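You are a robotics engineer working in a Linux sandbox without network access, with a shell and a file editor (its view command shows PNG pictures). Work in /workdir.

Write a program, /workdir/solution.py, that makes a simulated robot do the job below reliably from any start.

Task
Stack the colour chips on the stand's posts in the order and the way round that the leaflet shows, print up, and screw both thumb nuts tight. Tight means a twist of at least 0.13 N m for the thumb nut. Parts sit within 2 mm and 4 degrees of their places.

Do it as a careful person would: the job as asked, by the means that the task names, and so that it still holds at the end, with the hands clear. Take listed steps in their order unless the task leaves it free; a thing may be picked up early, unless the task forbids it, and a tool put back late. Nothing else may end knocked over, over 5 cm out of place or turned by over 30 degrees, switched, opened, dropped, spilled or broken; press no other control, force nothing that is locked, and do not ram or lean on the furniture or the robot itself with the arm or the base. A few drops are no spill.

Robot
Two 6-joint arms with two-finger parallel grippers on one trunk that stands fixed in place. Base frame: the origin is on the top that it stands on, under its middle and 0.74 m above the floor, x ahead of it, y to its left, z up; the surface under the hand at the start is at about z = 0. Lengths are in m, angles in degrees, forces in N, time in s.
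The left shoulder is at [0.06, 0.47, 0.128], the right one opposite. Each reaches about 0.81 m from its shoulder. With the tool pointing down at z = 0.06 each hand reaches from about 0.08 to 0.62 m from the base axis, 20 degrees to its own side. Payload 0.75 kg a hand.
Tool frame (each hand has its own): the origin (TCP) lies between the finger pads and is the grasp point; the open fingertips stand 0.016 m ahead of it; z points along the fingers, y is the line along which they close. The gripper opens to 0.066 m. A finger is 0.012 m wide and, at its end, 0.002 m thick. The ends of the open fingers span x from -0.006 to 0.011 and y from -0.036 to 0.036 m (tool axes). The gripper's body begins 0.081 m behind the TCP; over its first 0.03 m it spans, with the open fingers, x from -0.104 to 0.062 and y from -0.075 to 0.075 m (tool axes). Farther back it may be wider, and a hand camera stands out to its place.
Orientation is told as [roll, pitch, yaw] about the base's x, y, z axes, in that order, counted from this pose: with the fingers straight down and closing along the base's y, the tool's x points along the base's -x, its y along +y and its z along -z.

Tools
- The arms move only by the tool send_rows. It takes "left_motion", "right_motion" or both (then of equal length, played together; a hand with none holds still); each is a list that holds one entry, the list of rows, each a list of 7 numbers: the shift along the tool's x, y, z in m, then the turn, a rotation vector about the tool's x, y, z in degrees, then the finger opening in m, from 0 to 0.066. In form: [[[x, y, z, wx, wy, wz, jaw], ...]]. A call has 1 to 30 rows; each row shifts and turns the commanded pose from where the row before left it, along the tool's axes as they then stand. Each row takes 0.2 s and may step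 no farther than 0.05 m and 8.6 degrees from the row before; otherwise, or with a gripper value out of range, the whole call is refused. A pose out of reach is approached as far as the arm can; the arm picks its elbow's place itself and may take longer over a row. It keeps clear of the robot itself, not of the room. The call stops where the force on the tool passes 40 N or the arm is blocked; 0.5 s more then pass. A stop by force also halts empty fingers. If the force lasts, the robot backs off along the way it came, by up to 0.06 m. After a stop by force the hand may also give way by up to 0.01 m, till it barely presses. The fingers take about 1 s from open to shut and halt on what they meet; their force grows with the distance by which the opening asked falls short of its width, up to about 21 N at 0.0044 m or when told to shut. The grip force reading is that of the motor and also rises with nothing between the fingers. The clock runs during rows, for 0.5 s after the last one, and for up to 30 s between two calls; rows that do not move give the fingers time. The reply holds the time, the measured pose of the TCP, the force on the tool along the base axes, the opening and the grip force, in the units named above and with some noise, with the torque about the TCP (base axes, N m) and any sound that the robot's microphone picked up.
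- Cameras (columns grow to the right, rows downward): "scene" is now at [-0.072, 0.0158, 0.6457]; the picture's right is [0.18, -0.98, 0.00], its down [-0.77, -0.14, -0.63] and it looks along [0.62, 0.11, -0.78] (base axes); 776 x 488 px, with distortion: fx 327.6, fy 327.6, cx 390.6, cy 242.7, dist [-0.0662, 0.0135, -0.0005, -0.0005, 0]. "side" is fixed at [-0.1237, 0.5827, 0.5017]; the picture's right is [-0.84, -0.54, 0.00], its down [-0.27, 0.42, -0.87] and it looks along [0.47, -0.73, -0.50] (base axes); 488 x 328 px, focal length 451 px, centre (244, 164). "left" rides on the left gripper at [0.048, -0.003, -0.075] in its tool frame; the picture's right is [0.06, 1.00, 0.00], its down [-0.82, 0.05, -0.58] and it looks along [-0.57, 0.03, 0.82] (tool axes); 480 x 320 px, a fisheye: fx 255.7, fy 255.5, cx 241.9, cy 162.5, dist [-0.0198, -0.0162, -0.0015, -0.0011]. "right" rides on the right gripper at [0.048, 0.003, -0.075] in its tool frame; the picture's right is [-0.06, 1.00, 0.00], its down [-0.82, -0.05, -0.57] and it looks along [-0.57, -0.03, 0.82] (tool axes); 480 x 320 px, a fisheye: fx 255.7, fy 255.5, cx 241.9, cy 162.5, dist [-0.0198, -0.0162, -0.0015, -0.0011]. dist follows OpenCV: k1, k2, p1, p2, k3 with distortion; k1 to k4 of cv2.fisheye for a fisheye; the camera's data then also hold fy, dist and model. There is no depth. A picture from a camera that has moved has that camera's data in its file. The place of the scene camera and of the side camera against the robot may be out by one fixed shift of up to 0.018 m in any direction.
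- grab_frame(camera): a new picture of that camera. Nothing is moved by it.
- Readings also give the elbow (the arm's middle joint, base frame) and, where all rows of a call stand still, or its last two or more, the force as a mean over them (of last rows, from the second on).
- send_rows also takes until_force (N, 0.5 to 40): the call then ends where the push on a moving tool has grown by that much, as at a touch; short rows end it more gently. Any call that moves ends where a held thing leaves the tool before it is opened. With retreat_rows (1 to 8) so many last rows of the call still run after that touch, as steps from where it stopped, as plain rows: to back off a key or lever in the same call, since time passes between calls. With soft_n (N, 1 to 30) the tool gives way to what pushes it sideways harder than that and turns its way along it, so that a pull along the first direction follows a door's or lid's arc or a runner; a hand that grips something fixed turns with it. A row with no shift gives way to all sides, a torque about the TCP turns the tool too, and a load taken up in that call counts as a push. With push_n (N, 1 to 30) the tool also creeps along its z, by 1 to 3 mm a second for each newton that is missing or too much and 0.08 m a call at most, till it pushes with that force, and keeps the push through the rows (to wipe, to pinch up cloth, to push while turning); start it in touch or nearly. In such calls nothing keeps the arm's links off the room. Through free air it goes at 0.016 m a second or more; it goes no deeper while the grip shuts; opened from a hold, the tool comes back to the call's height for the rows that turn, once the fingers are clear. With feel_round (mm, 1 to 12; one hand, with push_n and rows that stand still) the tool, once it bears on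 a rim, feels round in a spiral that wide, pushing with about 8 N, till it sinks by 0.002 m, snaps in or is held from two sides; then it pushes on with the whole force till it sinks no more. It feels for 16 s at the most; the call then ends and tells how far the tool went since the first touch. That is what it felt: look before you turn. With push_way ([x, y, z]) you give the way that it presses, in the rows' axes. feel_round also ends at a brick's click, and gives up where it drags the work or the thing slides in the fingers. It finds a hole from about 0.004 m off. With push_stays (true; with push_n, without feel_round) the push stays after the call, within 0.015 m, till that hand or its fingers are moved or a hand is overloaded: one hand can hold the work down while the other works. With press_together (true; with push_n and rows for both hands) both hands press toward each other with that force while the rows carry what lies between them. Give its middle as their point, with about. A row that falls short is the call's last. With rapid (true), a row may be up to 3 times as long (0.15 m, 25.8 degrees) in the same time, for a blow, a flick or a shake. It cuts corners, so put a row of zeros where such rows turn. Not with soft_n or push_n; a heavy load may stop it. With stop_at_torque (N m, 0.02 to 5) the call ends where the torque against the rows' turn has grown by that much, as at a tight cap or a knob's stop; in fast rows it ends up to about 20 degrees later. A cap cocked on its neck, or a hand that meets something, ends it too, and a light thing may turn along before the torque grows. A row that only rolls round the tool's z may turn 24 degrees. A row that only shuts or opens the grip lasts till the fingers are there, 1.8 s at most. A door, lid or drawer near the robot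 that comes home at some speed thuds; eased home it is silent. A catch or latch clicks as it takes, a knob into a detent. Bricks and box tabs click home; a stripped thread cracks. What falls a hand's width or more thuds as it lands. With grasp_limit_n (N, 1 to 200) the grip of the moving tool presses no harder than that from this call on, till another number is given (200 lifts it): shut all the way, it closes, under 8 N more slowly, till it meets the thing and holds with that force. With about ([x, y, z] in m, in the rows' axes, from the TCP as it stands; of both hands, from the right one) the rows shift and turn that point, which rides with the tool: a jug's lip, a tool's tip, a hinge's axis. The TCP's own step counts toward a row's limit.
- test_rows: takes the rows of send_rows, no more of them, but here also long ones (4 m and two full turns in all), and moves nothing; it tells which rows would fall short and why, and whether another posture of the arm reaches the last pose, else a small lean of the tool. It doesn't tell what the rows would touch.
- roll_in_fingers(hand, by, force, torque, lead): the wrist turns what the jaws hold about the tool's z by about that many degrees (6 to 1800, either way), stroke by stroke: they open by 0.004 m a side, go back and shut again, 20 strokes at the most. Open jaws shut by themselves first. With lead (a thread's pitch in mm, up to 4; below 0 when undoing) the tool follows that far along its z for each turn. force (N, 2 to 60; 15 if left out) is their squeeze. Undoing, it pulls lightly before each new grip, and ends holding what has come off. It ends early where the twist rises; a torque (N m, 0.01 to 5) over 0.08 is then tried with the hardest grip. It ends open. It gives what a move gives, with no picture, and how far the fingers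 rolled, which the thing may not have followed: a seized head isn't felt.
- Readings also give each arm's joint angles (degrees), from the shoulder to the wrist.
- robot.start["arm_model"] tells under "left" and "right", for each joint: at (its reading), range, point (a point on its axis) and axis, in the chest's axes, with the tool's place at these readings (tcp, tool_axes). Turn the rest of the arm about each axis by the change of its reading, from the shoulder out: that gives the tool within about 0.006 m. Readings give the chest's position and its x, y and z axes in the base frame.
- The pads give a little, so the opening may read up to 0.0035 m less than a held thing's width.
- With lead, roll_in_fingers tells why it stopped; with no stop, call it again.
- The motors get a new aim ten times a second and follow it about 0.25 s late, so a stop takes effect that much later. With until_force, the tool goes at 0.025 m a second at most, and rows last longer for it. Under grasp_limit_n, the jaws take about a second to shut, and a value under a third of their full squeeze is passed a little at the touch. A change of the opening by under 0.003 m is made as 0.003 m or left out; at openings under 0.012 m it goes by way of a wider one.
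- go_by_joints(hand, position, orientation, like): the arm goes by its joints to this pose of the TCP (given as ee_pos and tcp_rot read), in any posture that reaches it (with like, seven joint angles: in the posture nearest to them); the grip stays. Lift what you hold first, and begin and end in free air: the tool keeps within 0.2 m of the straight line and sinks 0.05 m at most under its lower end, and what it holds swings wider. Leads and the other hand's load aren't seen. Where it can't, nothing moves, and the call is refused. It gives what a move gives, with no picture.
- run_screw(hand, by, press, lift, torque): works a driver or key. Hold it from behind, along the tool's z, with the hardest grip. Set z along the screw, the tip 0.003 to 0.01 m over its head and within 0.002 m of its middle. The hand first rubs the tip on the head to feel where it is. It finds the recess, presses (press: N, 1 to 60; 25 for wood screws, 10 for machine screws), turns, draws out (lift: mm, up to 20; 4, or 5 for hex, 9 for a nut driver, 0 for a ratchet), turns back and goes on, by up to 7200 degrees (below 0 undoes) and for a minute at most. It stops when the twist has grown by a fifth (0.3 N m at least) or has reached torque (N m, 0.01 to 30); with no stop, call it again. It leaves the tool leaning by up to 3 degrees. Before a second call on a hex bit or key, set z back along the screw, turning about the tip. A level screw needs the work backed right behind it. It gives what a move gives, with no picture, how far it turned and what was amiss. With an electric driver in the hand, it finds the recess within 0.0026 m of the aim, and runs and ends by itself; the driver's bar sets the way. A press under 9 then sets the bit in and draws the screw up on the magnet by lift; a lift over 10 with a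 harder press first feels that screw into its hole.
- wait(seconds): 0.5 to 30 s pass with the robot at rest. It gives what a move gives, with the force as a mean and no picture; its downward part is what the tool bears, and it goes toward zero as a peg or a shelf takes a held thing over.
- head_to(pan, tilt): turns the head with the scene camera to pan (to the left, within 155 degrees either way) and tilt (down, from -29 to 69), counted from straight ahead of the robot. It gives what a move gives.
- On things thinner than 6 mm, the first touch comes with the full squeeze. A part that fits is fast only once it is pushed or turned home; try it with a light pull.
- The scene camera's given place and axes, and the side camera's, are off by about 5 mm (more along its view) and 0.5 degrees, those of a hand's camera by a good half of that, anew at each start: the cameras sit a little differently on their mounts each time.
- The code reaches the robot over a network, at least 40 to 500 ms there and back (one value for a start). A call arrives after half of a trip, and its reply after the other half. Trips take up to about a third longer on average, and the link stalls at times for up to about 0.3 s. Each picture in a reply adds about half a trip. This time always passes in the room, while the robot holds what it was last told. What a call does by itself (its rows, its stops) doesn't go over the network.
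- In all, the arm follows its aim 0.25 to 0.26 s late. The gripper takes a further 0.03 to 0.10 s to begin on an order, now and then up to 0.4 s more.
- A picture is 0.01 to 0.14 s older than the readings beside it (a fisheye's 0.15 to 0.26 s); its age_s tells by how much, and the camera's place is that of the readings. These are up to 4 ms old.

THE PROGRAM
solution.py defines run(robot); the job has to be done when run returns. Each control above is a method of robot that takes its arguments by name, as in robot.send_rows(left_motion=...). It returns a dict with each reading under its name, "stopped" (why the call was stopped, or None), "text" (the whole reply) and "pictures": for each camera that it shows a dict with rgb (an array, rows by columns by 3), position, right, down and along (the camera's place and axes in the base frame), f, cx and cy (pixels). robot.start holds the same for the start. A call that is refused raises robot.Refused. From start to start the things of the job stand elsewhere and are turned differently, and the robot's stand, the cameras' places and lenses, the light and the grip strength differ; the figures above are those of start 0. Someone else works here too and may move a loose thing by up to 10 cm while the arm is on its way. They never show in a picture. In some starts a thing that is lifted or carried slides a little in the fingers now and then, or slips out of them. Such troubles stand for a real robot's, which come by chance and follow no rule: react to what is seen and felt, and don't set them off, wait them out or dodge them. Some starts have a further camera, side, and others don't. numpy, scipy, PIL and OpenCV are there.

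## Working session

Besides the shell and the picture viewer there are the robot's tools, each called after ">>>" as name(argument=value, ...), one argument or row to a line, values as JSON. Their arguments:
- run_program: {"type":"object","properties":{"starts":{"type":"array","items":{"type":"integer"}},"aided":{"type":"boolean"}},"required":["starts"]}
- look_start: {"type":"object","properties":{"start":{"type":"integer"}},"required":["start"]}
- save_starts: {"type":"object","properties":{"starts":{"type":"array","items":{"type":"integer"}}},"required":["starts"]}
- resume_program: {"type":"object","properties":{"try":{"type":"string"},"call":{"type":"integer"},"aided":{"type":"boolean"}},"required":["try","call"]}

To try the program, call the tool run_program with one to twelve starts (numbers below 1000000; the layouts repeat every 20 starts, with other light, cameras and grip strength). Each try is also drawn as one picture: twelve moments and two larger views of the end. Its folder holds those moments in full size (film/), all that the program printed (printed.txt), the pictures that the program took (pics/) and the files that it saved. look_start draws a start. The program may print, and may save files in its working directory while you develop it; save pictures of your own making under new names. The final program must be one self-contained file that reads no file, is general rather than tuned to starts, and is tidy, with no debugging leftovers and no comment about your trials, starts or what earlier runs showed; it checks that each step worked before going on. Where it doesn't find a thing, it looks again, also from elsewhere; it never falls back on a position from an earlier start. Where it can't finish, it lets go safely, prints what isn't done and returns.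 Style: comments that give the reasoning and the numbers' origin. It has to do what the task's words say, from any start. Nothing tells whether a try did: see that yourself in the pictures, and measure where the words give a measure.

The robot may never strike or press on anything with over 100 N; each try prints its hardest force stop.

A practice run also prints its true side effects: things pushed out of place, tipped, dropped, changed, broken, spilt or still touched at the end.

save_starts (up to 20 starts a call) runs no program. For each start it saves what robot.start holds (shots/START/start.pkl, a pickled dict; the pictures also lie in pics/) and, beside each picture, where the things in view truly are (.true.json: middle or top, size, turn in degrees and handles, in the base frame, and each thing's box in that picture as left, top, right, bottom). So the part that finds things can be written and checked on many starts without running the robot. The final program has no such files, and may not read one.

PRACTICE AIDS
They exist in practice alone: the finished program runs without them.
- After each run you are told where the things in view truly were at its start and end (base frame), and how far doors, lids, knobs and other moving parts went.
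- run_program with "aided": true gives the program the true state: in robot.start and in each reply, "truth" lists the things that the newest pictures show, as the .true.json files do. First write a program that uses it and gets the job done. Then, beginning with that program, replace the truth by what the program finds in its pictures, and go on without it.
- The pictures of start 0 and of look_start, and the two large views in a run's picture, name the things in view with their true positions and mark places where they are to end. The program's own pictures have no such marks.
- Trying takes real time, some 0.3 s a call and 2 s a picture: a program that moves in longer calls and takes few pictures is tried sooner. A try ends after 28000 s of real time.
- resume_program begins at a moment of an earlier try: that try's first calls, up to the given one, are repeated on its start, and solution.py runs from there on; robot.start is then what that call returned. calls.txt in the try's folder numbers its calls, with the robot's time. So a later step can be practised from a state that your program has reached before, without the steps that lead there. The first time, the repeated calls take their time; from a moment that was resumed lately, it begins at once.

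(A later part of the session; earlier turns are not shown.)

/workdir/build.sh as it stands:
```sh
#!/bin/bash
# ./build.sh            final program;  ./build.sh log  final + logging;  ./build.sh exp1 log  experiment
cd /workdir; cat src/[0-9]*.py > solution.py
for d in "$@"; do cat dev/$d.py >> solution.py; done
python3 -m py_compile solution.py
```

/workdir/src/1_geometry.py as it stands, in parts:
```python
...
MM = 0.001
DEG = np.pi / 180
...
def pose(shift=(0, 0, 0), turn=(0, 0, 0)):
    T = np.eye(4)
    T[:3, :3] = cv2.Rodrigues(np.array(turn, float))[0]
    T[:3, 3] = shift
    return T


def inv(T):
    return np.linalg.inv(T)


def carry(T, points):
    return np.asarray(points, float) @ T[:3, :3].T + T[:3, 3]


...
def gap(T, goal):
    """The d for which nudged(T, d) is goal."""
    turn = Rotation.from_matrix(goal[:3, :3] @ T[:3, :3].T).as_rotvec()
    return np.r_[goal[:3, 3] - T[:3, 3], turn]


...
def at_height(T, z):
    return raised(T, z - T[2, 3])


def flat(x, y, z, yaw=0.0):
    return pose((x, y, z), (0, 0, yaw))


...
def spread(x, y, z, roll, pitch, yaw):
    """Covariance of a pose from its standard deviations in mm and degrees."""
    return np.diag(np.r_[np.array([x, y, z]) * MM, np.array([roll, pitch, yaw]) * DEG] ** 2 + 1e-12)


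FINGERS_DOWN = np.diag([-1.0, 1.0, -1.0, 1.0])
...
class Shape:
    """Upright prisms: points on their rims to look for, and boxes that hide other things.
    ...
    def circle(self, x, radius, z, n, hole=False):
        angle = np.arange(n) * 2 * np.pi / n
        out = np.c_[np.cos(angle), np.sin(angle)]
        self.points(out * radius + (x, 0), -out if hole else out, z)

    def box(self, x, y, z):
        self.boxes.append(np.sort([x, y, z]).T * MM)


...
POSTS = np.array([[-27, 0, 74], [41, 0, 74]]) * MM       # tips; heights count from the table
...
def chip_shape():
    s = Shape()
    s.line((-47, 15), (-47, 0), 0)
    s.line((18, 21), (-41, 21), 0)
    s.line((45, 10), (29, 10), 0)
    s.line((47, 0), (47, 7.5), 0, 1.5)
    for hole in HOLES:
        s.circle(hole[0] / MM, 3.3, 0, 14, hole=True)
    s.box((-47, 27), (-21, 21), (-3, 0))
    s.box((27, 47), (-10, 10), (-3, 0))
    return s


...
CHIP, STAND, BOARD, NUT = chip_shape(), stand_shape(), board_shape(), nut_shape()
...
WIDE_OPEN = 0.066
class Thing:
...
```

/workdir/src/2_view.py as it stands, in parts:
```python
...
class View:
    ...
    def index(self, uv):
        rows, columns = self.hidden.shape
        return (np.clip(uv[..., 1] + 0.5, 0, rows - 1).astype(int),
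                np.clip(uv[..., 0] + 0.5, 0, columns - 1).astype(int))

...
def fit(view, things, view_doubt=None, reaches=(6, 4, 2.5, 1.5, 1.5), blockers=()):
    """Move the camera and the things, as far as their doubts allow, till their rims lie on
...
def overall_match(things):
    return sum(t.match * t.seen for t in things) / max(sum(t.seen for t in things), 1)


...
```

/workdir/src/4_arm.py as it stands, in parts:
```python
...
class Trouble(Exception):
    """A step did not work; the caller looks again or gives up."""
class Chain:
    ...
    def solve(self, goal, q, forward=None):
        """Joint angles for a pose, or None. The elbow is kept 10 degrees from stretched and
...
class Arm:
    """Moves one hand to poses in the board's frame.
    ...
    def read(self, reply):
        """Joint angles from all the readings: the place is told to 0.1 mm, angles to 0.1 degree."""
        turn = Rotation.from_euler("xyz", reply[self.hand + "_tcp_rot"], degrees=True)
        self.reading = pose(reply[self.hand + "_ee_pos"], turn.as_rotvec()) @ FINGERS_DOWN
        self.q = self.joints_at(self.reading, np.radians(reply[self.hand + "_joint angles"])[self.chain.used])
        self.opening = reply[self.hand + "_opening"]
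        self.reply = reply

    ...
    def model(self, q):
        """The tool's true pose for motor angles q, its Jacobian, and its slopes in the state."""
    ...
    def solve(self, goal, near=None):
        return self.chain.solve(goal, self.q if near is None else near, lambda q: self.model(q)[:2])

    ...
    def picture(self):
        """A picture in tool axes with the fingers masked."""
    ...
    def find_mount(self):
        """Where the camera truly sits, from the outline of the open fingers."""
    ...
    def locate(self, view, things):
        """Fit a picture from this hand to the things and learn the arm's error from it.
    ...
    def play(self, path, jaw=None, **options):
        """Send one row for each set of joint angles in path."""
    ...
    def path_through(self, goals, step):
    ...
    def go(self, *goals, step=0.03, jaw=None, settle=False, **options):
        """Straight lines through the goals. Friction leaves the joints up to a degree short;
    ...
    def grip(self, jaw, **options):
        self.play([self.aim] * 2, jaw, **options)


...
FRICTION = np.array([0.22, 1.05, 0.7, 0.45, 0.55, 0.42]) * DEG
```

```bash
cd /workdir && cat src/4_arm.py dev/log.py dev/exp1.py rp.py mont.py
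```

```text
# ---------------------------------------------------------------- arms

class Trouble(Exception):
    """A step did not work; the caller looks again or gives up."""


class Chain:
    """An arm's kinematics as its motors know them (robot.start["arm_model"])."""

    def __init__(self, start, hand):
        model = start["arm_model"][hand]
        self.used = [i for i, axis in enumerate(model["axis"]) if np.any(axis)]
        chest = np.array([0, 0, start["chest position"][2]])
        self.home = np.radians(model["at"])[self.used]
        self.limits = np.radians(model["range"])[self.used]
        self.points = np.array(model["point"])[self.used] + chest
        self.axes = np.array(model["axis"])[self.used]
        self.axes /= np.linalg.norm(self.axes, axis=1, keepdims=True)
        turn = Rotation.from_matrix(np.transpose(model["tool_axes"])).as_rotvec()
        self.tool = pose(model["tcp"] + chest, turn)

    def forward(self, q):
        """The tool's pose and its Jacobian."""
        T, axes, points = np.eye(4), [], []
        for axis, point, angle in zip(self.axes, self.points, q - self.home):
            axes.append(T[:3, :3] @ axis)
            points.append(carry(T, point))
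            joint = pose(point, axis * angle)
            joint[:3, 3] -= joint[:3, :3] @ point
            T = T @ joint
        T = T @ self.tool
        return T, np.c_[np.cross(axes, T[:3, 3] - points), axes].T

    def solve(self, goal, q, forward=None):
        """Joint angles for a pose, or None. The elbow is kept 10 degrees from stretched and
        every joint 3 degrees from its stop, which leaves room for corrections."""
        low, high = self.limits[:, 0] + 3 * DEG, self.limits[:, 1] - 3 * DEG
        low[2] = 10 * DEG
        for _ in range(40):
            T, J = (forward or self.forward)(q)
            miss = gap(T, goal)
            if np.abs(miss).max() < 1e-5:
                return q
            step = np.linalg.solve(J.T @ J + 1e-6 * np.eye(6), J.T @ miss)
            q = np.clip(q + step / max(1, np.abs(step).max() / 0.5), low, high)
        return None


class Arm:
    """Moves one hand to poses in the board's frame.

    The readings are off by some millimetres and degrees. A Kalman filter learns that error
    from the hand's pictures; its state is a shift and turn of the base (0:6), the joints'
    offsets (6:12), a shift and turn of the tool (12:18) and the sag of shoulder and elbow."""

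    def __init__(self, robot, hand):
        self.robot, self.hand = robot, hand
        self.chain = Chain(robot.start, hand)
        self.base = np.eye(4)                    # the robot's base in the board's frame
        self.error = np.zeros(20)
        self.doubt = np.diag(np.r_[[6 * MM] * 3, [0.7 * DEG] * 3, np.array([1, 1, 1, 2, 2, 3]) * DEG,
                                   [5 * MM] * 3, [2 * DEG] * 3, [1.5 * DEG] * 2] ** 2)
        self.aim = self.chain.home               # the joints' commanded angles
        self.jaw = WIDE_OPEN
        self.held = None                         # a Thing whose pose is in tool axes
        self.read(robot.start)
        self.told_mounts = [inv(self.reading) @ View(robot.start["pictures"][hand]).told]
        self.mount = self.told_mounts[0]         # the camera's true pose in tool axes
        self.last_look = self.q

    def read(self, reply):
        """Joint angles from all the readings: the place is told to 0.1 mm, angles to 0.1 degree."""
        turn = Rotation.from_euler("xyz", reply[self.hand + "_tcp_rot"], degrees=True)
        self.reading = pose(reply[self.hand + "_ee_pos"], turn.as_rotvec()) @ FINGERS_DOWN
        self.q = self.joints_at(self.reading, np.radians(reply[self.hand + "_joint angles"])[self.chain.used])
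        self.opening = reply[self.hand + "_opening"]
        self.reply = reply

    def joints_at(self, reading, near):
        for _ in range(2):
            T, J = self.chain.forward(near)
            near = near + np.linalg.solve(J.T @ J + 1e-6 * np.eye(6), J.T @ gap(T, reading))
        return near

    def model(self, q):
        """The tool's true pose for motor angles q, its Jacobian, and its slopes in the state."""
        e = self.error
        lever = self.chain.forward(q)[1][2, 1:3]
        T, J = self.chain.forward(q + e[6:12] + np.r_[0, lever * e[18:], 0, 0, 0])
        base = nudged(self.base, e[:6])
        T = base @ T @ pose(e[12:15], e[15:18])
        J = np.kron(np.eye(2), base[:3, :3]) @ J
        by_base = np.eye(6)
        by_base[:3, 3:] = np.cross(T[:3, 3] - base[:3, 3], np.eye(3))
        return T, J, np.c_[by_base, J, np.kron(np.eye(2), T[:3, :3]), J[:, 1:3] * lever]

    @property
    def tool(self):
        return self.model(self.q)[0]

    def solve(self, goal, near=None):
        return self.chain.solve(goal, self.q if near is None else near, lambda q: self.model(q)[:2])

    # -- looking

    def picture(self):
        """A picture in tool axes with the fingers masked."""
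        view = View(self.robot.grab_frame(camera=self.hand)["pictures"][self.hand])
        # The picture's own pose is fresher than the last reading, as the joints creep.
        self.told_mounts.append(inv(self.reading) @ view.told)
        first = self.told_mounts[0]
        told_mount = nudged(first, np.median([gap(first, m) for m in self.told_mounts[-40:]], axis=0))
        self.q = self.joints_at(view.told @ inv(told_mount), self.q)
        view.T = self.mount
        for side in (1, -1):
            view.hide((FINGER_OUTLINE + (0, self.opening / 2, 0)) * (1, side, 1))
        return view

    def find_mount(self):
        """Where the camera truly sits, from the outline of the open fingers."""
        view = self.picture()
        dark = 40 * np.log(np.minimum(view.rgb.max(axis=2), 80) + 10)   # mutes the background
        X, tangent = [], []
        for side in (1, -1):
            for (a, b), n in zip((FINGER_EDGES + (0, self.opening / 2, 0)) * (1, side, 1), (24, 8, 24)):
                X.extend(a + np.linspace(0.05, 0.93, n)[:, None] * (b - a))
                tangent.extend([b - a] * n)
        X, tangent = np.array(X), np.array(tangent)
        results = []
        for dz in (0, 6 * MM, -6 * MM):
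            view.T = self.mount @ pose((0, 0, dz))
            for reach in (16, 12, 8, 6, 4, 3, 2, 2):
                uv, normal = view.across(X, tangent)
                offset, strength = view.nearest_edge(uv, normal, reach, dark)
                J = -pose_slopes(view, X, normal, view.T[:3, 3])[:, :3]
                weight = (strength > 4) / (1 + (3 * offset / reach) ** 2)
                step = np.linalg.solve((J.T * weight) @ J + 1e5 * np.eye(3), (J.T * weight) @ offset)
                view.T = pose(step) @ view.T
            results.append((np.mean((strength > 4) & (np.abs(offset) < 0.8)), view.T))
        match, mount = max(results, key=lambda result: result[0])
        if match > 0.5:
            self.mount = mount
        return match > 0.5

    def locate(self, view, things):
        """Fit a picture from this hand to the things and learn the arm's error from it.
        The view is left in the board's frame. Tells whether the picture matched."""
        # What the model leaves out grows with the way from the last picture.
        way = min(np.abs(self.q - self.last_look).max() / (15 * DEG), 1)
        self.doubt[12:18, 12:18] += spread(*[0.15 + 0.5 * way] * 3, *[0.03 + 0.12 * way] * 3)
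        self.last_look = self.q
        tool, _, H = self.model(self.q)
        expected = tool @ self.mount
        H[:3] += np.cross(H[3:].T, expected[:3, 3] - tool[:3, 3]).T
        S = H @ self.doubt @ H.T
        poses = [thing.T for thing in things]

        def attempt(guess, doubt, reaches):
            view.T = guess
            for thing, T in zip(things, poses):
                thing.T = T
            left = fit(view, things, doubt, reaches, self.blockers(guess))
            return overall_match(things), view.T, left

        match, _, left = attempt(expected, S, (6, 4, 2.5, 1.5, 1.5))
        if match < 0.5 or np.trace(S[3:, 3:]) > (2 * DEG) ** 2:
            view.T, loose = expected, S + spread(5, 5, 5, 3, 3, 3)
            guesses = [expected] + swing_onto(view, things, 9 * DEG, self.blockers(expected))
            best = max((attempt(g, loose, (12, 9, 6, 4, 2.5)) for g in guesses), key=lambda a: a[0])
            match, _, left = attempt(best[1], loose, (4, 2.5, 1.5, 1.5))
            if match < 0.4:
                view.T = expected
                for thing, T in zip(things, poses):
                    thing.T = T
                return False
        gain = self.doubt @ H.T @ inv(S)
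        for _ in range(3):                       # the first correction is too big to be linear
            self.error += gain @ gap(self.tool @ self.mount, view.T)
        self.doubt -= gain @ (S - left[0]) @ gain.T
        for thing, T, doubt in zip(things, poses, left[1:]):
            if thing.match < 0.4:
                thing.T = T
            elif doubt is not None:
                thing.doubt = doubt + spread(0.05, 0.05, 0, 0, 0, 0.04)
        return True

    def blockers(self, camera):
        if self.held is None:
            return []
        return [Thing(self.held.name, self.held.shape, camera @ inv(self.mount) @ self.held.T)]

    # -- moving

    def play(self, path, jaw=None, **options):
        """Send one row for each set of joint angles in path."""
        self.jaw = self.jaw if jaw is None else jaw
        for first in range(0, len(path), 30):
            rows, T = [], self.chain.forward(self.aim)[0]
            for q in path[first:first + 30]:
                goal = self.chain.forward(q)[0]
                step = gap(np.eye(4), inv(T) @ goal)
                rows.append(np.r_[step[:3], step[3:] / DEG, self.jaw].tolist())
                T = goal
            self.read(self.robot.send_rows(**{self.hand + "_motion": [rows]}, **options))
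            self.aim = q
            if self.reply["stopped"] or "out of reach" in self.reply["text"]:
                self.aim = self.q                # the robot goes on from where it stands
                raise Trouble("the %s hand stopped: %s" % (self.hand, self.reply["stopped"] or "out of reach"))

    def path_through(self, goals, step):
        path, q = [], self.aim
        for goal in goals:
            T = self.model(q)[0]
            way = gap(T, goal)
            n = int(max(np.linalg.norm(way[:3]) / step, np.linalg.norm(way[3:]) / (7 * DEG))) + 1
            for i in range(1, n + 1):
                q = self.solve(nudged(T, way * i / n), q)
                if q is None:
                    raise Trouble("out of the %s hand's reach" % self.hand)
                path.append(q)
        return path

    def go(self, *goals, step=0.03, jaw=None, settle=False, **options):
        """Straight lines through the goals. Friction leaves the joints up to a degree short;
        settle shakes that out with a fading wiggle that starts just wider than the friction."""
        path = self.path_through(goals, step)
        if settle:
            path += [path[-1] + FRICTION * 1.3 * (-1) ** i * (1 - i / 12) for i in range(12)]
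            path.append(path[-13])
        self.play(path + path[-1:], jaw, **options)

    def grip(self, jaw, **options):
        self.play([self.aim] * 2, jaw, **options)


# How far each joint's command can lead it before it breaks loose (from single-joint ramps).
FRICTION = np.array([0.22, 1.05, 0.7, 0.45, 0.55, 0.42]) * DEG


import pickle, time, traceback
class Logged:
    def __init__(s, robot):
        s._r = robot; s.start = robot.start; s.Refused = robot.Refused; s.calls = []
    def __getattr__(s, name):
        def call(**kw):
            try: r = getattr(s._r, name)(**kw)
            except s.Refused as e:
                s.calls.append((name, kw, 'REFUSED ' + str(e))); raise
            s.calls.append((name, kw, r)); return r
        return call
    def save(s, extra=None):
        def slim(r):
            if not isinstance(r, dict): return r
            r = dict(r); r['pictures'] = {c: dict(p, rgb=cv2.imencode('.png', p['rgb'])[1]) for c, p in r.get('pictures', {}).items()}
            return r
        pickle.dump(dict(start=slim(s.start), calls=[(n, k, slim(r)) for n, k, r in s.calls], extra=extra), open('log.pkl', 'wb'))
_run = run
def run(robot):
    np.set_printoptions(precision=2, suppress=True, linewidth=200)
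    r = Logged(robot); t = time.process_time()
    try: _run(r)
    except Exception: traceback.print_exc(file=__import__('sys').stdout)
    r.save(); print('cpu %.0f' % (time.process_time() - t)); print('\n' * 3000)


def fmt(T): return np.r_[T[:3,3]/MM, Rotation.from_matrix(T[:3,:3]).as_rotvec(degrees=True)]
def setup(robot):
    tr = {t['name']: t for t in robot.start['truth']}
    base = inv(flat(*tr['kit board']['centre'][:2], 0))
    board = Thing('board', BOARD, np.eye(4))
    stand = Thing('stand', STAND, base @ flat(*tr['chip stand']['centre'][:2], 0), spread(1,1,0,0,0,1))
    chips = {n[:-5]: Thing(n, CHIP, base @ flat(*t['centre'][:2], 0.019), spread(1,1,0,0,0,1)) for n, t in tr.items() if n.endswith(' chip')}
    L, R = Arm(robot, 'left'), Arm(robot, 'right')
    L.go(flat(.2, .33, .25) @ FINGERS_DOWN); R.go(flat(.2, -.3, .25) @ FINGERS_DOWN)
    for a in (L, R):
        a.base = base; print(a.find_mount(), gap(a.told_mounts[0], a.mount)[:3] / MM)
    return board, stand, chips, L, R
def run(robot):
    board, stand, chips, L, R = setup(robot)
    def look():
        v = R.picture(); T0 = R.tool
        if R.held:
            R.held.doubt = spread(3,1,3,4,6,2); d = fit(v, [R.held], None, (10,6,4,2.5,1.5,1.5))
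            print('   held', fmt(FINGERS_DOWN @ R.held.T), '%.2f' % R.held.match, R.held.seen)
        th = [board, stand] + list(chips.values())
        ok = R.locate(v, th)
        print('   look', len(robot.calls), ok, '%.2f' % overall_match(th), 'st %.2f' % stand.match, gap(T0, R.tool) / np.r_[[MM]*3,[DEG]*3], 'tool', fmt(R.tool @ FINGERS_DOWN), 'stand', fmt(stand.T)[[0,1,5]])
    R.go(flat(-.07, -.05, .18) @ FINGERS_DOWN); look()
    R.go(flat(-.05, 0, .12) @ FINGERS_DOWN); look()
    c = chips['brown']
    G = FINGERS_DOWN @ pose((-PAD_X, 0, -7.5*MM))
    R.go(raised(c.T @ G, .09), raised(c.T @ G, .035), jaw=.058, settle=True); look()
    R.go(raised(c.T @ G, .002), step=.01, settle=True); look()
    R.grip(0); print(R.opening, R.reply['right_finger_force'])
    R.held = chips.pop('brown'); c.T = inv(R.tool) @ c.T
    look()
    R.go(at_height(R.tool, .11), step=.015); look()
    rng = np.random.default_rng(1)
    for k in range(30):
        goal = stand.T @ flat(SEAT_X, 0, POST_TOP + CHIP_THICK + .008)
        off = rng.normal(size=2) * .0004 * (k > 5)
        R.go(pose((*off, 0)) @ goal @ inv(c.T), settle=True); look()
        rel = inv(stand.T) @ R.tool @ c.T
        # shoulder alone
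        q = R.aim.copy(); J = R.model(R.q)[1]
        dq = (POST_TOP + CHIP_THICK - rel[2,3]) / J[2,1]
        qq = R.q.copy(); qq[1] += dq
        rel = inv(stand.T) @ R.model(qq)[0] @ c.T
        print(k, 'MISS at touch', ((carry(rel, HOLES - (0,0,.003)) - POSTS) / MM).ravel())
        q1 = q.copy(); q1[1] = R.q[1] + dq + 0.7 * DEG - .007 / J[2,1]
        R.play([q + (q1 - q) * i / 8 for i in range(1, 9)] + [q1]); look()
        rel = inv(stand.T) @ R.tool @ c.T
        print(k, 'AFTER        ', ((carry(rel, HOLES - (0,0,.003)) - POSTS) / MM).ravel(), R.reply['right_ft_force'], R.opening)
        q2 = q.copy(); q2[1] -= 1.2 * DEG
        R.play([q1 + (q2 - q1) * i / 5 for i in range(1, 6)])
"""Offline replay of a logged try."""
import pickle,cv2,numpy as np,sys,glob
def fat(r):
    if isinstance(r,dict):
        r=dict(r);r['pictures']={c:dict(p,rgb=cv2.imdecode(p['rgb'],1)) for c,p in r['pictures'].items()}
    return r
class End(BaseException): pass
def folder(n): return sorted(glob.glob('/workdir/runs/%03d_*'%int(n)))[0]
class Replay:
    class Refused(Exception): pass
    def __init__(s,n,until=None):
        s.D=pickle.load(open(folder(n)+'/log.pkl','rb'));s.start=fat(s.D['start']);s.calls=[];s.until=until or len(s.D['calls'])
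    def __getattr__(s,name):
        def call(**kw):
            if len(s.calls)>=s.until: raise End
            n,k,r=s.D['calls'][len(s.calls)];s.calls.append(0)
            if n!=name: print('DIVERGED at',len(s.calls),n,name);raise End
            if isinstance(r,str): raise s.Refused(r)
            return fat(r)
        return call
def overlay(M,view,things,blockers=(),scale=2):
    im=cv2.resize((255*(view.rgb[...,::-1]/255)**.7).astype(np.uint8),None,fx=scale,fy=scale,interpolation=cv2.INTER_CUBIC)
    draw(M,im,view,things,blockers,scale);return im
def draw(M,im,view,things,blockers=(),scale=2):
    X,uv,n,o=M['visible_rims'](view,things,blockers)
    if not len(X): return
    d,g=view.nearest_edge(uv,n,1.5)
    for u,ok in zip(uv,(abs(d)<.7)&(g>9)): cv2.circle(im,tuple(((u+.5)*scale).astype(int)),1,(0,255,0) if ok else (0,0,255),-1)
def load(n=None):
    src=open(folder(n)+'/solution.py').read() if n else ''.join(open(f).read() for f in sorted(glob.glob('/workdir/src/[0-9]*.py')))
    M={};exec(compile(src,'sol','exec'),M);return M
np.set_printoptions(precision=2,suppress=True,linewidth=200)
import cv2,numpy as np,sys,glob
def mont(ims,out,cols=3,scale=1,labels=None):
    ims=[cv2.resize(i,None,fx=scale,fy=scale,interpolation=cv2.INTER_CUBIC if scale>=1 else cv2.INTER_AREA) for i in ims]
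    H=max(i.shape[0] for i in ims);W=max(i.shape[1] for i in ims)
    rows=-(-len(ims)//cols); M=np.zeros((rows*H,cols*W,3),np.uint8)
    for k,i in enumerate(ims):
        if labels: cv2.putText(i,str(labels[k]),(3,14),0,0.45,(0,255,255),1)
        M[k//cols*H:k//cols*H+i.shape[0],k%cols*W:k%cols*W+i.shape[1]]=i
    cv2.imwrite(out,M)
if __name__=='__main__':
    out,cols,scale=sys.argv[1],int(sys.argv[2]),float(sys.argv[3])
    mont([cv2.imread(f) for f in sys.argv[4:]],out,cols,scale,[f.split('/')[-1][:-4] for f in sys.argv[4:]])
```

View /workdir/start0/pics/000_scene.png

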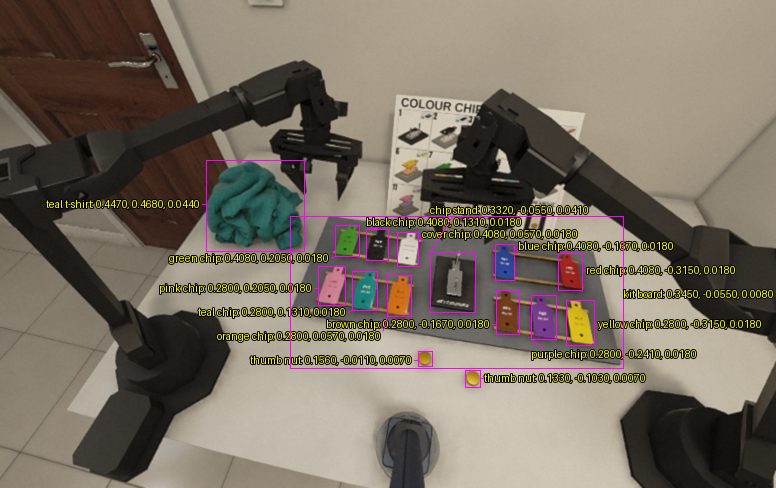

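```bash
cd /workdir && ls runs runs/006* shots/0 shots/0/pics && cat shots/4/pics/*scene*.true.json | head -c 5000
```

```text
runs:
002_start0
003_start0
004_start0
006_start0

runs/006_start0:
calls.txt
film
film.png
log.pkl
pics
printed.txt
solution.py

shots/0:
pics
start.pkl

shots/0/pics:
000_left.json
000_left.png
000_left.true.json
000_right.json
000_right.png
000_right.true.json
000_scene.json
000_scene.png
000_scene.true.json
000_side.json
000_side.png
000_side.true.json
{"time_s": 0.0, "things": [{"name": "black chip", "centre": [0.408, 0.131, 0.018], "size": [0.042, 0.094, 0.003], "yaw": -90.0, "tilt": 0, "foot_top_z": [0.016, 0.019], "box": [311, 216, 331, 251]}, {"name": "brown chip", "centre": [0.28, -0.167, 0.018], "size": [0.042, 0.094, 0.003], "yaw": -90.0, "tilt": 0, "foot_top_z": [0.016, 0.019], "box": [452, 257, 477, 297]}, {"name": "red chip", "centre": [0.408, -0.315, 0.018], "size": [0.042, 0.094, 0.003], "yaw": -90.0, "tilt": 0, "foot_top_z": [0.016, 0.019], "box": [506, 209, 531, 243]}, {"name": "orange chip", "centre": [0.28, 0.057, 0.018], "size": [0.042, 0.094, 0.003], "yaw": -90.0, "tilt": 0, "foot_top_z": [0.016, 0.019], "box": [343, 261, 365, 303]}, {"name": "yellow chip", "centre": [0.28, -0.315, 0.018], "size": [0.042, 0.094, 0.003], "yaw": -90.0, "tilt": 0, "foot_top_z": [0.016, 0.019], "box": [519, 254, 549, 294]}, {"name": "green chip", "centre": [0.408, 0.205, 0.018], "size": [0.042, 0.094, 0.003], "yaw": -90.0, "tilt": 0, "foot_top_z": [0.016, 0.019], "box": [277, 217, 300, 252]}, {"name": "teal chip", "centre": [0.28, 0.131, 0.018], "size": [0.042, 0.094, 0.003], "yaw": -90.0, "tilt": 0, "foot_top_z": [0.016, 0.019], "box": [306, 263, 329, 305]}, {"name": "blue chip", "centre": [0.408, -0.167, 0.018], "size": [0.042, 0.094, 0.003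], "yaw": -90.0, "tilt": 0, "foot_top_z": [0.016, 0.019], "box": [443, 212, 466, 245]}, {"name": "purple chip", "centre": [0.28, -0.241, 0.018], "size": [0.042, 0.094, 0.003], "yaw": -90.0, "tilt": 0, "foot_top_z": [0.016, 0.019], "box": [486, 255, 513, 296]}, {"name": "pink chip", "centre": [0.28, 0.205, 0.018], "size": [0.042, 0.094, 0.003], "yaw": -90.0, "tilt": 0, "foot_top_z": [0.016, 0.019], "box": [267, 264, 293, 306]}, {"name": "cover chip", "centre": [0.408, 0.057, 0.018], "size": [0.042, 0.094, 0.003], "yaw": -90.0, "tilt": 0, "foot_top_z": [0.016, 0.019], "box": [345, 215, 364, 249]}, {"name": "thumb nut", "centre": [0.101, -0.1, 0.007], "size": [0.026, 0.026, 0.014], "yaw": -142.0, "tilt": 0, "foot_top_z": [0.0, 0.014], "box": [434, 359, 449, 375]}, {"name": "thumb nut", "centre": [0.195, -0.267, 0.01], "size": [0.026, 0.026, 0.014], "yaw": -107.0, "tilt": 34, "foot_top_z": [-0.005, 0.026], "box": [512, 307, 527, 321]}, {"name": "chip stand", "centre": [0.332, -0.055, 0.041], "size": [0.09, 0.13, 0.066], "yaw": -90.0, "tilt": 0, "foot_top_z": [0.008, 0.074], "box": [384, 226, 431, 287]}, {"name": "kit board", "centre": [0.345, -0.055, 0.008], "size": [0.67, 0.28, 0.016], "yaw": -90.0, "tilt": 0, "foot_top_z": [0.0, 0.016], "box": [240, 202, 577, 323]}, {"name": "colour chip leaflet", "centre": [0.605, 0.007, 0.133], "size": [0.42, 0.193, 0.265], "yaw": -88.0, "tilt": 0, "foot_top_z": [0.0, 0.265], "box": [268, 64, 466, 208]}]}
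```

```bash
cd /workdir && ls runs/006*/pics | head -30; ls runs/002*/pics | grep scene; ls runs/003*/pics | grep scene; P=$(ls runs/006*/pics/*right.png | sed -n '2p;3p;4p;5p;6p;7p;8p;9p;11p'); python3 mont.py v/a.png 3 1 $P
```

```text
000_left.json
000_left.png
000_right.json
000_right.png
000_scene.json
000_scene.png
000_side.json
000_side.png
004_left.json
004_left.png
005_right.json
005_right.png
007_right.json
007_right.png
010_right.json
010_right.png
013_right.json
013_right.png
015_right.json
015_right.png
018_right.json
018_right.png
020_right.json
020_right.png
023_right.json
023_right.png
025_right.json
025_right.png
029_right.json
029_right.png
000_scene.json
000_scene.png
005_scene.json
005_scene.png
007_scene.json
007_scene.png
048_scene.json
048_scene.png
000_scene.json
000_scene.png
```

View /workdir/v/a.png

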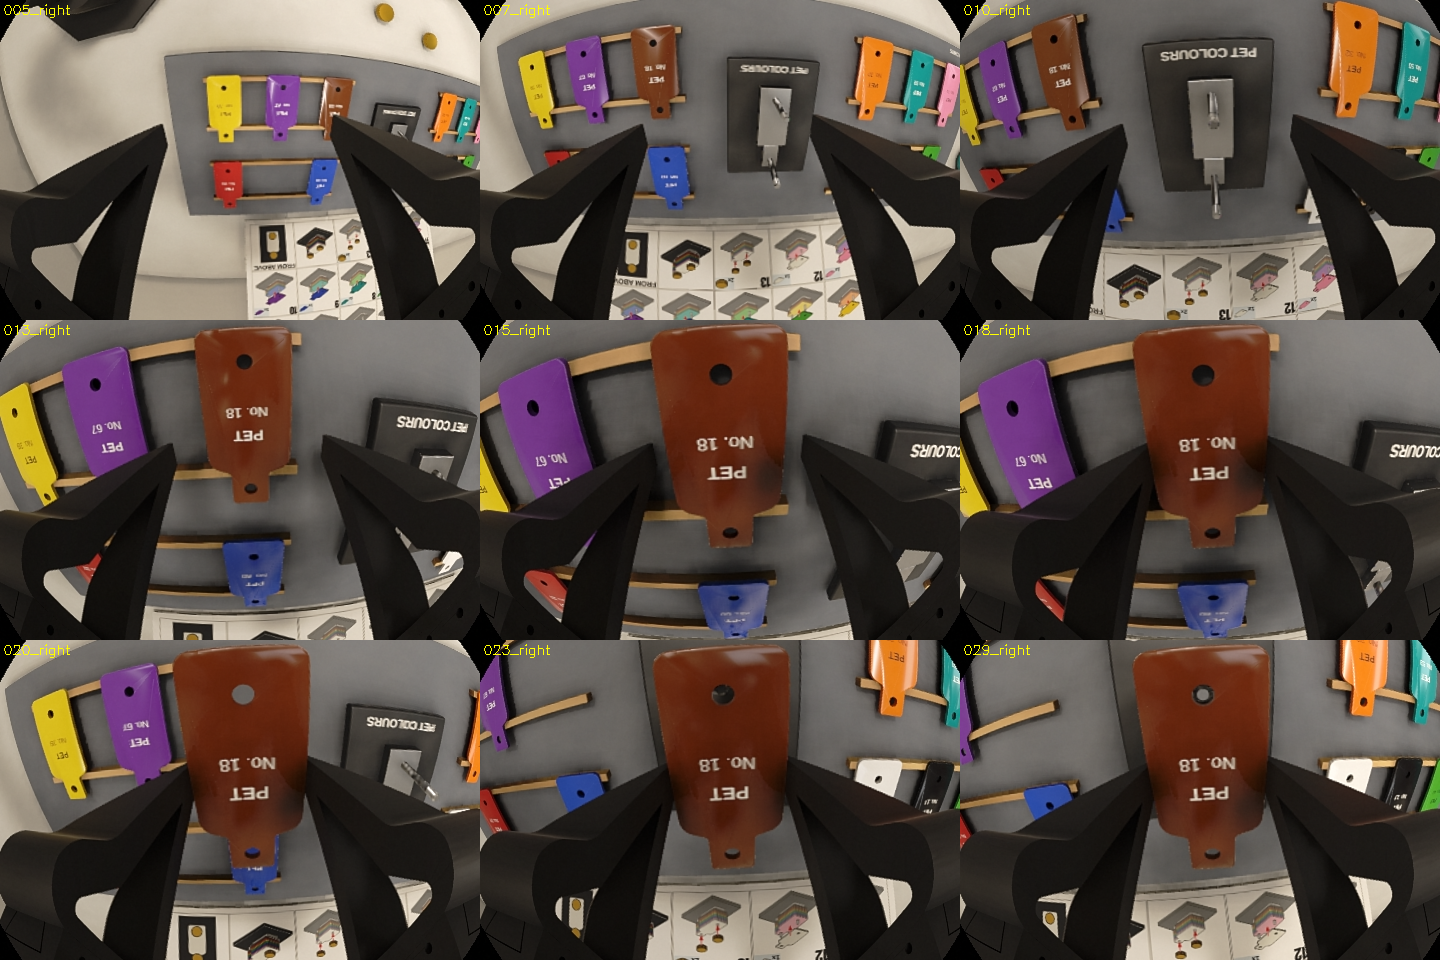

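```bash
cd /workdir && python3 - <<'E'
s=open('src/1_geometry.py').read()
s=s.replace("s.circle(hole[0] / MM, 3.3, 0, 14, hole=True)","s.circle(hole[0] / MM, 3.5, 0, 14, hole=True)")
s=s.replace("""    s = Shape()
    s.box((-13, 13), (-13, 13), (-7, 7)) ""","""    s = Shape()
    s.circle(0, 12.8, 7, 40)
    s.box((-13, 13), (-13, 13), (-7, 7)) """)
open('src/1_geometry.py','w').write(s)
s=open('src/4_arm.py').read()
a=s.index("    def go(self"); b=s.index("    def grip(self")
s=s[:a]+'''    def go(self, *goals, step=0.03, jaw=None, **options):
        """Straight lines through the goals; friction leaves the tool up to 10 mm short."""
        path = self.path_through(goals, step)
        self.play(path + path[-1:], jaw, **options)

    def poise(self, goal, height, via=(), jaw=None):
        """Come to rest that high over goal, so that the shoulder alone can take the tool there.
        A fading wiggle that starts wider than the friction leaves each joint on its aim."""
        q = self.solve(goal)
        if q is None:
            raise Trouble("out of the %s hand's reach" % self.hand)
        q = q + SHOULDER * height / self.model(q)[1][2, 1]
        path = self.path_through([*via, self.model(q + self.sag)[0]], 0.03)
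        rest = path[-1]
        path += [rest + FRICTION * 1.6 * (-1) ** i * (1 - i / 18) for i in range(19)]
        self.play(path, jaw)
        self.sag += 0.3 * (self.aim - self.q - self.sag) * (0, 1, 1, 0.5, 0, 0)

    def lower(self, z, within=1.5 * MM, press=0.7 * DEG):
        """Lower the tool to height z by the shoulder, while friction holds the other joints."""
        for attempt in range(5):
            tool, J, _ = self.model(self.q)
            lead = self.aim[1] - self.q[1] - self.sag[1]
            if tool[2, 3] < z + within or lead > FRICTION[1] + press - 0.15 * DEG:
                break
            way = (z - tool[2, 3]) / J[2, 1]
            way = min(way, FRICTION[1] + press - lead) if attempt else way + 0.7 * FRICTION[1] - lead
            n = int(abs(way) / (0.4 * DEG)) + 1
            self.play([self.aim + SHOULDER * way * min(i / n, 1) for i in range(1, n + 2)])
        return self.tool[2, 3] < z + within

'''+s[b:]
s=s.replace("""        self.jaw = WIDE_OPEN
""","""        self.sag = np.array([0, -0.25, -0.2, 0, 0, 0]) * DEG      # command less angle, at rest
        self.jaw = WIDE_OPEN
""")
s+="SHOULDER = np.eye(6)[1]\n"
open('src/4_arm.py','w').write(s)
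E
cat > dev/exp2.py <<'E'


def fmt(T): return np.r_[T[:3,3]/MM, Rotation.from_matrix(T[:3,:3]).as_rotvec(degrees=True)]
def run(robot):
    L, R = Arm(robot, 'left'), Arm(robot, 'right')
    L.go(flat(.25, .38, .25) @ FINGERS_DOWN); R.go(flat(.25, -.42, .25) @ FINGERS_DOWN)
    robot.head_to(pan=-8, tilt=42); robot.grab_frame(camera='scene')
    robot.head_to(pan=-15, tilt=58); truth = robot.grab_frame(camera='scene')['truth']
    tr = {t['name']: t for t in truth + robot.start['truth']}
    base = inv(flat(*tr['kit board']['centre'][:2], 0))
    board = Thing('board', BOARD, np.eye(4))
    stand = Thing('stand', STAND, base @ flat(*tr['chip stand']['centre'][:2], 0), spread(1,1,0,0,0,1))
    chips = {n[:-5]: Thing(n, CHIP, base @ flat(*t['centre'][:2], 0.019), spread(1,1,0,0,0,1)) for n, t in tr.items() if n.endswith(' chip')}
    for a in (L, R):
        a.base = base; print(a.find_mount(), gap(a.told_mounts[0], a.mount)[:3] / MM)
    def look():
        v = R.picture(); T0 = R.tool
        th = [board, stand] + list(chips.values())
        ok = R.locate(v, th)
        print('   look', len(robot.calls), ok, '%.2f' % overall_match(th), 'st %.2f' % stand.match, gap(T0, R.tool) / np.r_[[MM]*3,[DEG]*3], 'tool', fmt(R.tool @ FINGERS_DOWN), 'stand', fmt(stand.T)[[0,1,5]])
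        print('      ', [(t['name'], (carry(base, t['centre']) / MM).round().tolist(), t['yaw'], t['tilt']) for t in robot.calls[-1][2]['truth'] if 'nut' in t['name'] or 'stand' in t['name']])
    R.go(flat(-.07, -.05, .18) @ FINGERS_DOWN); look()
    R.go(flat(-.05, 0, .12) @ FINGERS_DOWN); look()
    for yaw in (60, -60):
        R.go(flat(-.04, 0, .12, yaw * DEG) @ FINGERS_DOWN); look()
    nut = min((t for t in truth if t['name'] == 'thumb nut' and t['tilt'] < 5), key=lambda t: -t['centre'][0])
    N = base @ flat(*nut['centre'])
    G = N @ FINGERS_DOWN @ pose((0, 0, -11.5*MM))
    R.go(at_height(G, .12), jaw=.045); look()
    R.poise(G, .025); look()
    print(R.lower(G[2,3])); look()
    R.grip(0); print(R.opening, R.reply['right_finger_force']); 
    R.held = Thing('nut', NUT, inv(R.tool) @ N); R.held.T[1,3] = 0
    look()
    R.go(at_height(R.tool, .13), step=.015); 
    v = R.picture(); R.held.doubt = spread(2,.5,2,0,0,0); print('held0', fmt(FINGERS_DOWN @ R.held.T)); fit(v, [R.held]); print('held', fmt(FINGERS_DOWN @ R.held.T), R.held.match)
    goal = stand.T @ flat(*POSTS[0]) @ FINGERS_DOWN @ pose(-R.held.T[:3,3] - (0,0,.007))
    R.poise(goal, .012, via=[at_height(goal, .13)]); look()
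    print('nut', (carry(inv(stand.T) @ R.tool, R.held.T[:3,3] + (0,0,.007)) - POSTS[0]) / MM)
    print(R.lower(goal[2,3] - .005)); look()
    print('nut', (carry(inv(stand.T) @ R.tool, R.held.T[:3,3] + (0,0,.007)) - POSTS[0]) / MM, R.reply['right_ft_force'])
    R.held = None
    stand.doubt = spread(1,1,0,0,0,1)
    for by in (180, 360, 720, 1800, 1800):
        t0 = R.reply['time_s']
        r = robot.roll_in_fingers(hand='right', by=by, torque=0.16, lead=1.0); R.read(r)
        print('ROLL', by, r['time_s'] - t0, r['stopped'], '|', r['text'][:400].replace('\n', ' / '), '...', r['text'][-300:].replace('\n', ' / '))
        stand.doubt = spread(1,1,0,0,0,1); look()
        if r['stopped']: break
    R.aim = R.q
    R.go(at_height(R.tool, .13), jaw=.05, step=.01); look()
    R.go(flat(-.08, 0, .11) @ FINGERS_DOWN); look()
E
./build.sh exp2 log
```

```text
(no output)
```

>>> run_program(
  starts=[0,4,6,9],
  aided=true,
)

```text
start 0: the program ran to its end; ended at 355 s after 44 calls; force stops 0; side effects: none; picture: runs/007_start0/film.png
truly, at the start (base frame, m): black chip middle [0.408, 0.131, 0.018], turned -90.0 degrees; brown chip middle [0.28, -0.167, 0.018], turned -90.0 degrees; red chip middle [0.408, -0.315, 0.018], turned -90.0 degrees; orange chip middle [0.28, 0.057, 0.018], turned -90.0 degrees; yellow chip middle [0.28, -0.315, 0.018], turned -90.0 degrees; green chip middle [0.408, 0.205, 0.018], turned -90.0 degrees; teal chip middle [0.28, 0.131, 0.018], turned -90.0 degrees; blue chip middle [0.408, -0.167, 0.018], turned -90.0 degrees; purple chip middle [0.28, -0.241, 0.018], turned -90.0 degrees; pink chip middle [0.28, 0.205, 0.018], turned -90.0 degrees; cover chip middle [0.408, 0.057, 0.018], turned -90.0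 degrees; thumb nut middle [0.156, -0.011, 0.007], turned -42.0 degrees; thumb nut middle [0.133, -0.103, 0.007], turned -28.0 degrees; chip stand middle [0.332, -0.055, 0.041], turned -90.0 degrees; kit board middle [0.345, -0.055, 0.008], turned -90.0 degrees; teal t-shirt middle [0.447, 0.468, 0.044], its own corners (two of the hem, then the upper outer ends) [[0.353, 0.46, 0.004], [0.457, 0.487, 0.002], [0.366, 0.339, 0.012], [0.378, 0.528, 0.001]], the middle of its top edge [0.557, 0.436, 0.004], 12% lying open
truly, at the end (base frame, m): black chip middle [0.408, 0.131, 0.018], turned -90.0 degrees; brown chip middle [0.28, -0.167, 0.018], turned -90.0 degrees; red chip middle [0.408, -0.315, 0.018], turned -90.0 degrees; orange chip middle [0.28, 0.057, 0.018], turned -90.0 degrees; yellow chip middle [0.28, -0.315, 0.018], turned -90.0 degrees; green chip middle [0.408, 0.205, 0.018], turned -90.0 degrees; teal chip middle [0.28, 0.131, 0.018], turned -90.0 degrees; blue chip middle [0.408, -0.167, 0.018], turned -90.0 degrees; purple chip middle [0.28, -0.241, 0.018], turned -90.0 degrees; pink chip middle [0.28, 0.205, 0.018], turned -90.0 degrees; cover chip middle [0.408, 0.057, 0.018], turned -90.0 degrees; thumb nut middle [0.304, -0.056, 0.074], turned -170.0 degrees; thumb nut middle [0.133, -0.103, 0.007], turned -28.0 degrees; chip stand middle [0.331, -0.055, 0.041], turned -89.0 degrees; kit board middle [0.345, -0.055, 0.008], turned -90.0 degrees; teal t-shirt middle [0.447, 0.468, 0.044], its own corners (two of the hem, then the upper outer ends) [[0.353, 0.46, 0.004], [0.457, 0.487, 0.002], [0.366, 0.339, 0.012], [0.378, 0.528, 0.001]], the middle of its top edge [0.557, 0.436, 0.004], 12% lying open

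start 4: the program ran to its end; ended at 116 s after 34 calls; force stops 0; side effects: chips nut1 is still touched; picture: runs/007_start4/film.png
truly, at the start (base frame, m): black chip middle [0.408, 0.131, 0.018], turned -90.0 degrees; brown chip middle [0.28, -0.167, 0.018], turned -90.0 degrees; red chip middle [0.408, -0.315, 0.018], turned -90.0 degrees; orange chip middle [0.28, 0.057, 0.018], turned -90.0 degrees; yellow chip middle [0.28, -0.315, 0.018], turned -90.0 degrees; green chip middle [0.408, 0.205, 0.018], turned -90.0 degrees; teal chip middle [0.28, 0.131, 0.018], turned -90.0 degrees; blue chip middle [0.408, -0.167, 0.018], turned -90.0 degrees; purple chip middle [0.28, -0.241, 0.018], turned -90.0 degrees; pink chip middle [0.28, 0.205, 0.018], turned -90.0 degrees; cover chip middle [0.408, 0.057, 0.018], turned -90.0 degrees; thumb nut middle [0.101, -0.1, 0.007], turned -142.0 degrees; thumb nut middle [0.195, -0.267, 0.01], turned -107.0 degrees; chip stand middle [0.332, -0.055, 0.041], turned -90.0 degrees; kit board middle [0.345, -0.055, 0.008], turned -90.0 degrees; colour chip leaflet middle [0.605, 0.007, 0.133], turned -88.0 degrees
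truly, at the end (base frame, m): black chip middle [0.408, 0.131, 0.018], turned -90.0 degrees; brown chip middle [0.28, -0.167, 0.018], turned -90.0 degrees; red chip middle [0.408, -0.315, 0.018], turned -90.0 degrees; orange chip middle [0.28, 0.057, 0.018], turned -90.0 degrees; yellow chip middle [0.28, -0.315, 0.018], turned -90.0 degrees; green chip middle [0.408, 0.205, 0.018], turned -90.0 degrees; teal chip middle [0.28, 0.131, 0.018], turned -90.0 degrees; blue chip middle [0.408, -0.167, 0.018], turned -90.0 degrees; purple chip middle [0.28, -0.241, 0.018], turned -90.0 degrees; pink chip middle [0.28, 0.205, 0.018], turned -90.0 degrees; cover chip middle [0.408, 0.057, 0.018], turned -90.0 degrees; thumb nut middle [0.305, -0.055, 0.077], turned -175.0 degrees; thumb nut middle [0.195, -0.267, 0.01], turned -107.0 degrees; chip stand middle [0.332, -0.055, 0.041], turned -90.0 degrees; kit board middle [0.345, -0.055, 0.008], turned -90.0 degrees; colour chip leaflet middle [0.605, 0.007, 0.133], turned -88.0 degrees

start 6: the program ran to its end; ended at 289 s after 44 calls; force stops 0; side effects: none; picture: runs/007_start6/film.png
truly, at the start (base frame, m): black chip middle [0.408, 0.031, 0.018], turned -90.0 degrees; brown chip middle [0.28, -0.267, 0.018], turned -90.0 degrees; red chip middle [0.408, -0.415, 0.018], turned -90.0 degrees; orange chip middle [0.28, -0.043, 0.018], turned -90.0 degrees; yellow chip middle [0.28, -0.415, 0.018], turned -90.0 degrees; green chip middle [0.408, 0.105, 0.018], turned -90.0 degrees; teal chip middle [0.28, 0.031, 0.018], turned -90.0 degrees; blue chip middle [0.408, -0.267, 0.018], turned -90.0 degrees; purple chip middle [0.28, -0.341, 0.018], turned -90.0 degrees; pink chip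 middle [0.28, 0.105, 0.018], turned -90.0 degrees; cover chip middle [0.408, -0.043, 0.018], turned -90.0 degrees; thumb nut middle [0.16, -0.249, 0.007], turned -60.0 degrees; thumb nut middle [0.213, -0.176, 0.015], turned 58.0 degrees; chip stand middle [0.332, -0.155, 0.041], turned -90.0 degrees; kit board middle [0.345, -0.155, 0.008], turned -90.0 degrees; colour chip leaflet middle [0.621, -0.146, 0.133], turned -90.0 degrees
truly, at the end (base frame, m): black chip middle [0.408, 0.031, 0.018], turned -90.0 degrees; brown chip middle [0.28, -0.267, 0.018], turned -90.0 degrees; red chip middle [0.408, -0.415, 0.018], turned -90.0 degrees; orange chip middle [0.28, -0.043, 0.018], turned -90.0 degrees; yellow chip middle [0.28, -0.415, 0.018], turned -90.0 degrees; green chip middle [0.408, 0.105, 0.018], turned -90.0 degrees; teal chip middle [0.28, 0.031, 0.018], turned -90.0 degrees; blue chip middle [0.408, -0.267, 0.018], turned -90.0 degrees; purple chip middle [0.28, -0.341, 0.018], turned -90.0 degrees; pink chip middle [0.28, 0.105, 0.018], turned -90.0 degrees; cover chip middle [0.408, -0.043, 0.018], turned -90.0 degrees; thumb nut middle [0.16, -0.249, 0.007], turned -60.0 degrees; thumb nut middle [0.305, -0.155, 0.072], turned -41.0 degrees; chip stand middle [0.332, -0.155, 0.041], turned -90.0 degrees; kit board middle [0.345, -0.155, 0.008], turned -90.0 degrees; teal t-shirt middle [0.447, 0.368, 0.044], its own corners (two of the hem, then the upper outer ends) [[0.353, 0.359, 0.004], [0.457, 0.387, 0.002], [0.366, 0.239, 0.012], [0.378, 0.427, 0.001]], the middle of its top edge [0.557, 0.335, 0.004], 12% lying open

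start 9: the program ran to its end; ended at 188 s after 40 calls; force stops 0; side effects: none; picture: runs/007_start9/film.png
truly, at the start (base frame, m): black chip middle [0.408, 0.131, 0.018], turned -90.0 degrees; brown chip middle [0.28, -0.167, 0.018], turned -90.0 degrees; red chip middle [0.408, -0.315, 0.018], turned -90.0 degrees; orange chip middle [0.28, 0.057, 0.018], turned -90.0 degrees; yellow chip middle [0.28, -0.315, 0.018], turned -90.0 degrees; green chip middle [0.408, 0.205, 0.018], turned -90.0 degrees; teal chip middle [0.28, 0.131, 0.018], turned -90.0 degrees; blue chip middle [0.408, -0.167, 0.018], turned -90.0 degrees; purple chip middle [0.28, -0.241, 0.018], turned -90.0 degrees; pink chip middle [0.28, 0.205, 0.018], turned -90.0 degrees; cover chip middle [0.408, 0.057, 0.018], turned -90.0 degrees; thumb nut middle [0.142, -0.004, 0.007], turned 116.0 degrees; thumb nut middle [0.152, -0.158, 0.007], turned -43.0 degrees; chip stand middle [0.332, -0.055, 0.041], turned -90.0 degrees; kit board middle [0.345, -0.055, 0.008], turned -90.0 degrees; colour chip leaflet middle [0.609, -0.078, 0.133], turned -93.0 degrees
truly, at the end (base frame, m): black chip middle [0.408, 0.131, 0.018], turned -90.0 degrees; brown chip middle [0.28, -0.167, 0.018], turned -90.0 degrees; red chip middle [0.408, -0.315, 0.018], turned -90.0 degrees; orange chip middle [0.28, 0.057, 0.018], turned -90.0 degrees; yellow chip middle [0.28, -0.315, 0.018], turned -90.0 degrees; green chip middle [0.408, 0.205, 0.018], turned -90.0 degrees; teal chip middle [0.28, 0.131, 0.018], turned -90.0 degrees; blue chip middle [0.408, -0.167, 0.018], turned -90.0 degrees; purple chip middle [0.28, -0.241, 0.018], turned -90.0 degrees; pink chip middle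 [0.28, 0.205, 0.018], turned -90.0 degrees; cover chip middle [0.408, 0.057, 0.018], turned -90.0 degrees; thumb nut middle [0.142, -0.004, 0.007], turned 116.0 degrees; thumb nut middle [0.305, -0.056, 0.076], turned 52.0 degrees; chip stand middle [0.332, -0.055, 0.041], turned -89.0 degrees; kit board middle [0.345, -0.055, 0.008], turned -90.0 degrees; teal t-shirt middle [0.447, 0.468, 0.044], its own corners (two of the hem, then the upper outer ends) [[0.353, 0.46, 0.004], [0.457, 0.487, 0.002], [0.366, 0.339, 0.012], [0.378, 0.528, 0.001]], the middle of its top edge [0.557, 0.436, 0.004], 12% lying open
```

```bash
ls /workdir/runs
```

```text
002_start0
003_start0
004_start0
006_start0
007_start0
007_start4
007_start6
007_start9
```

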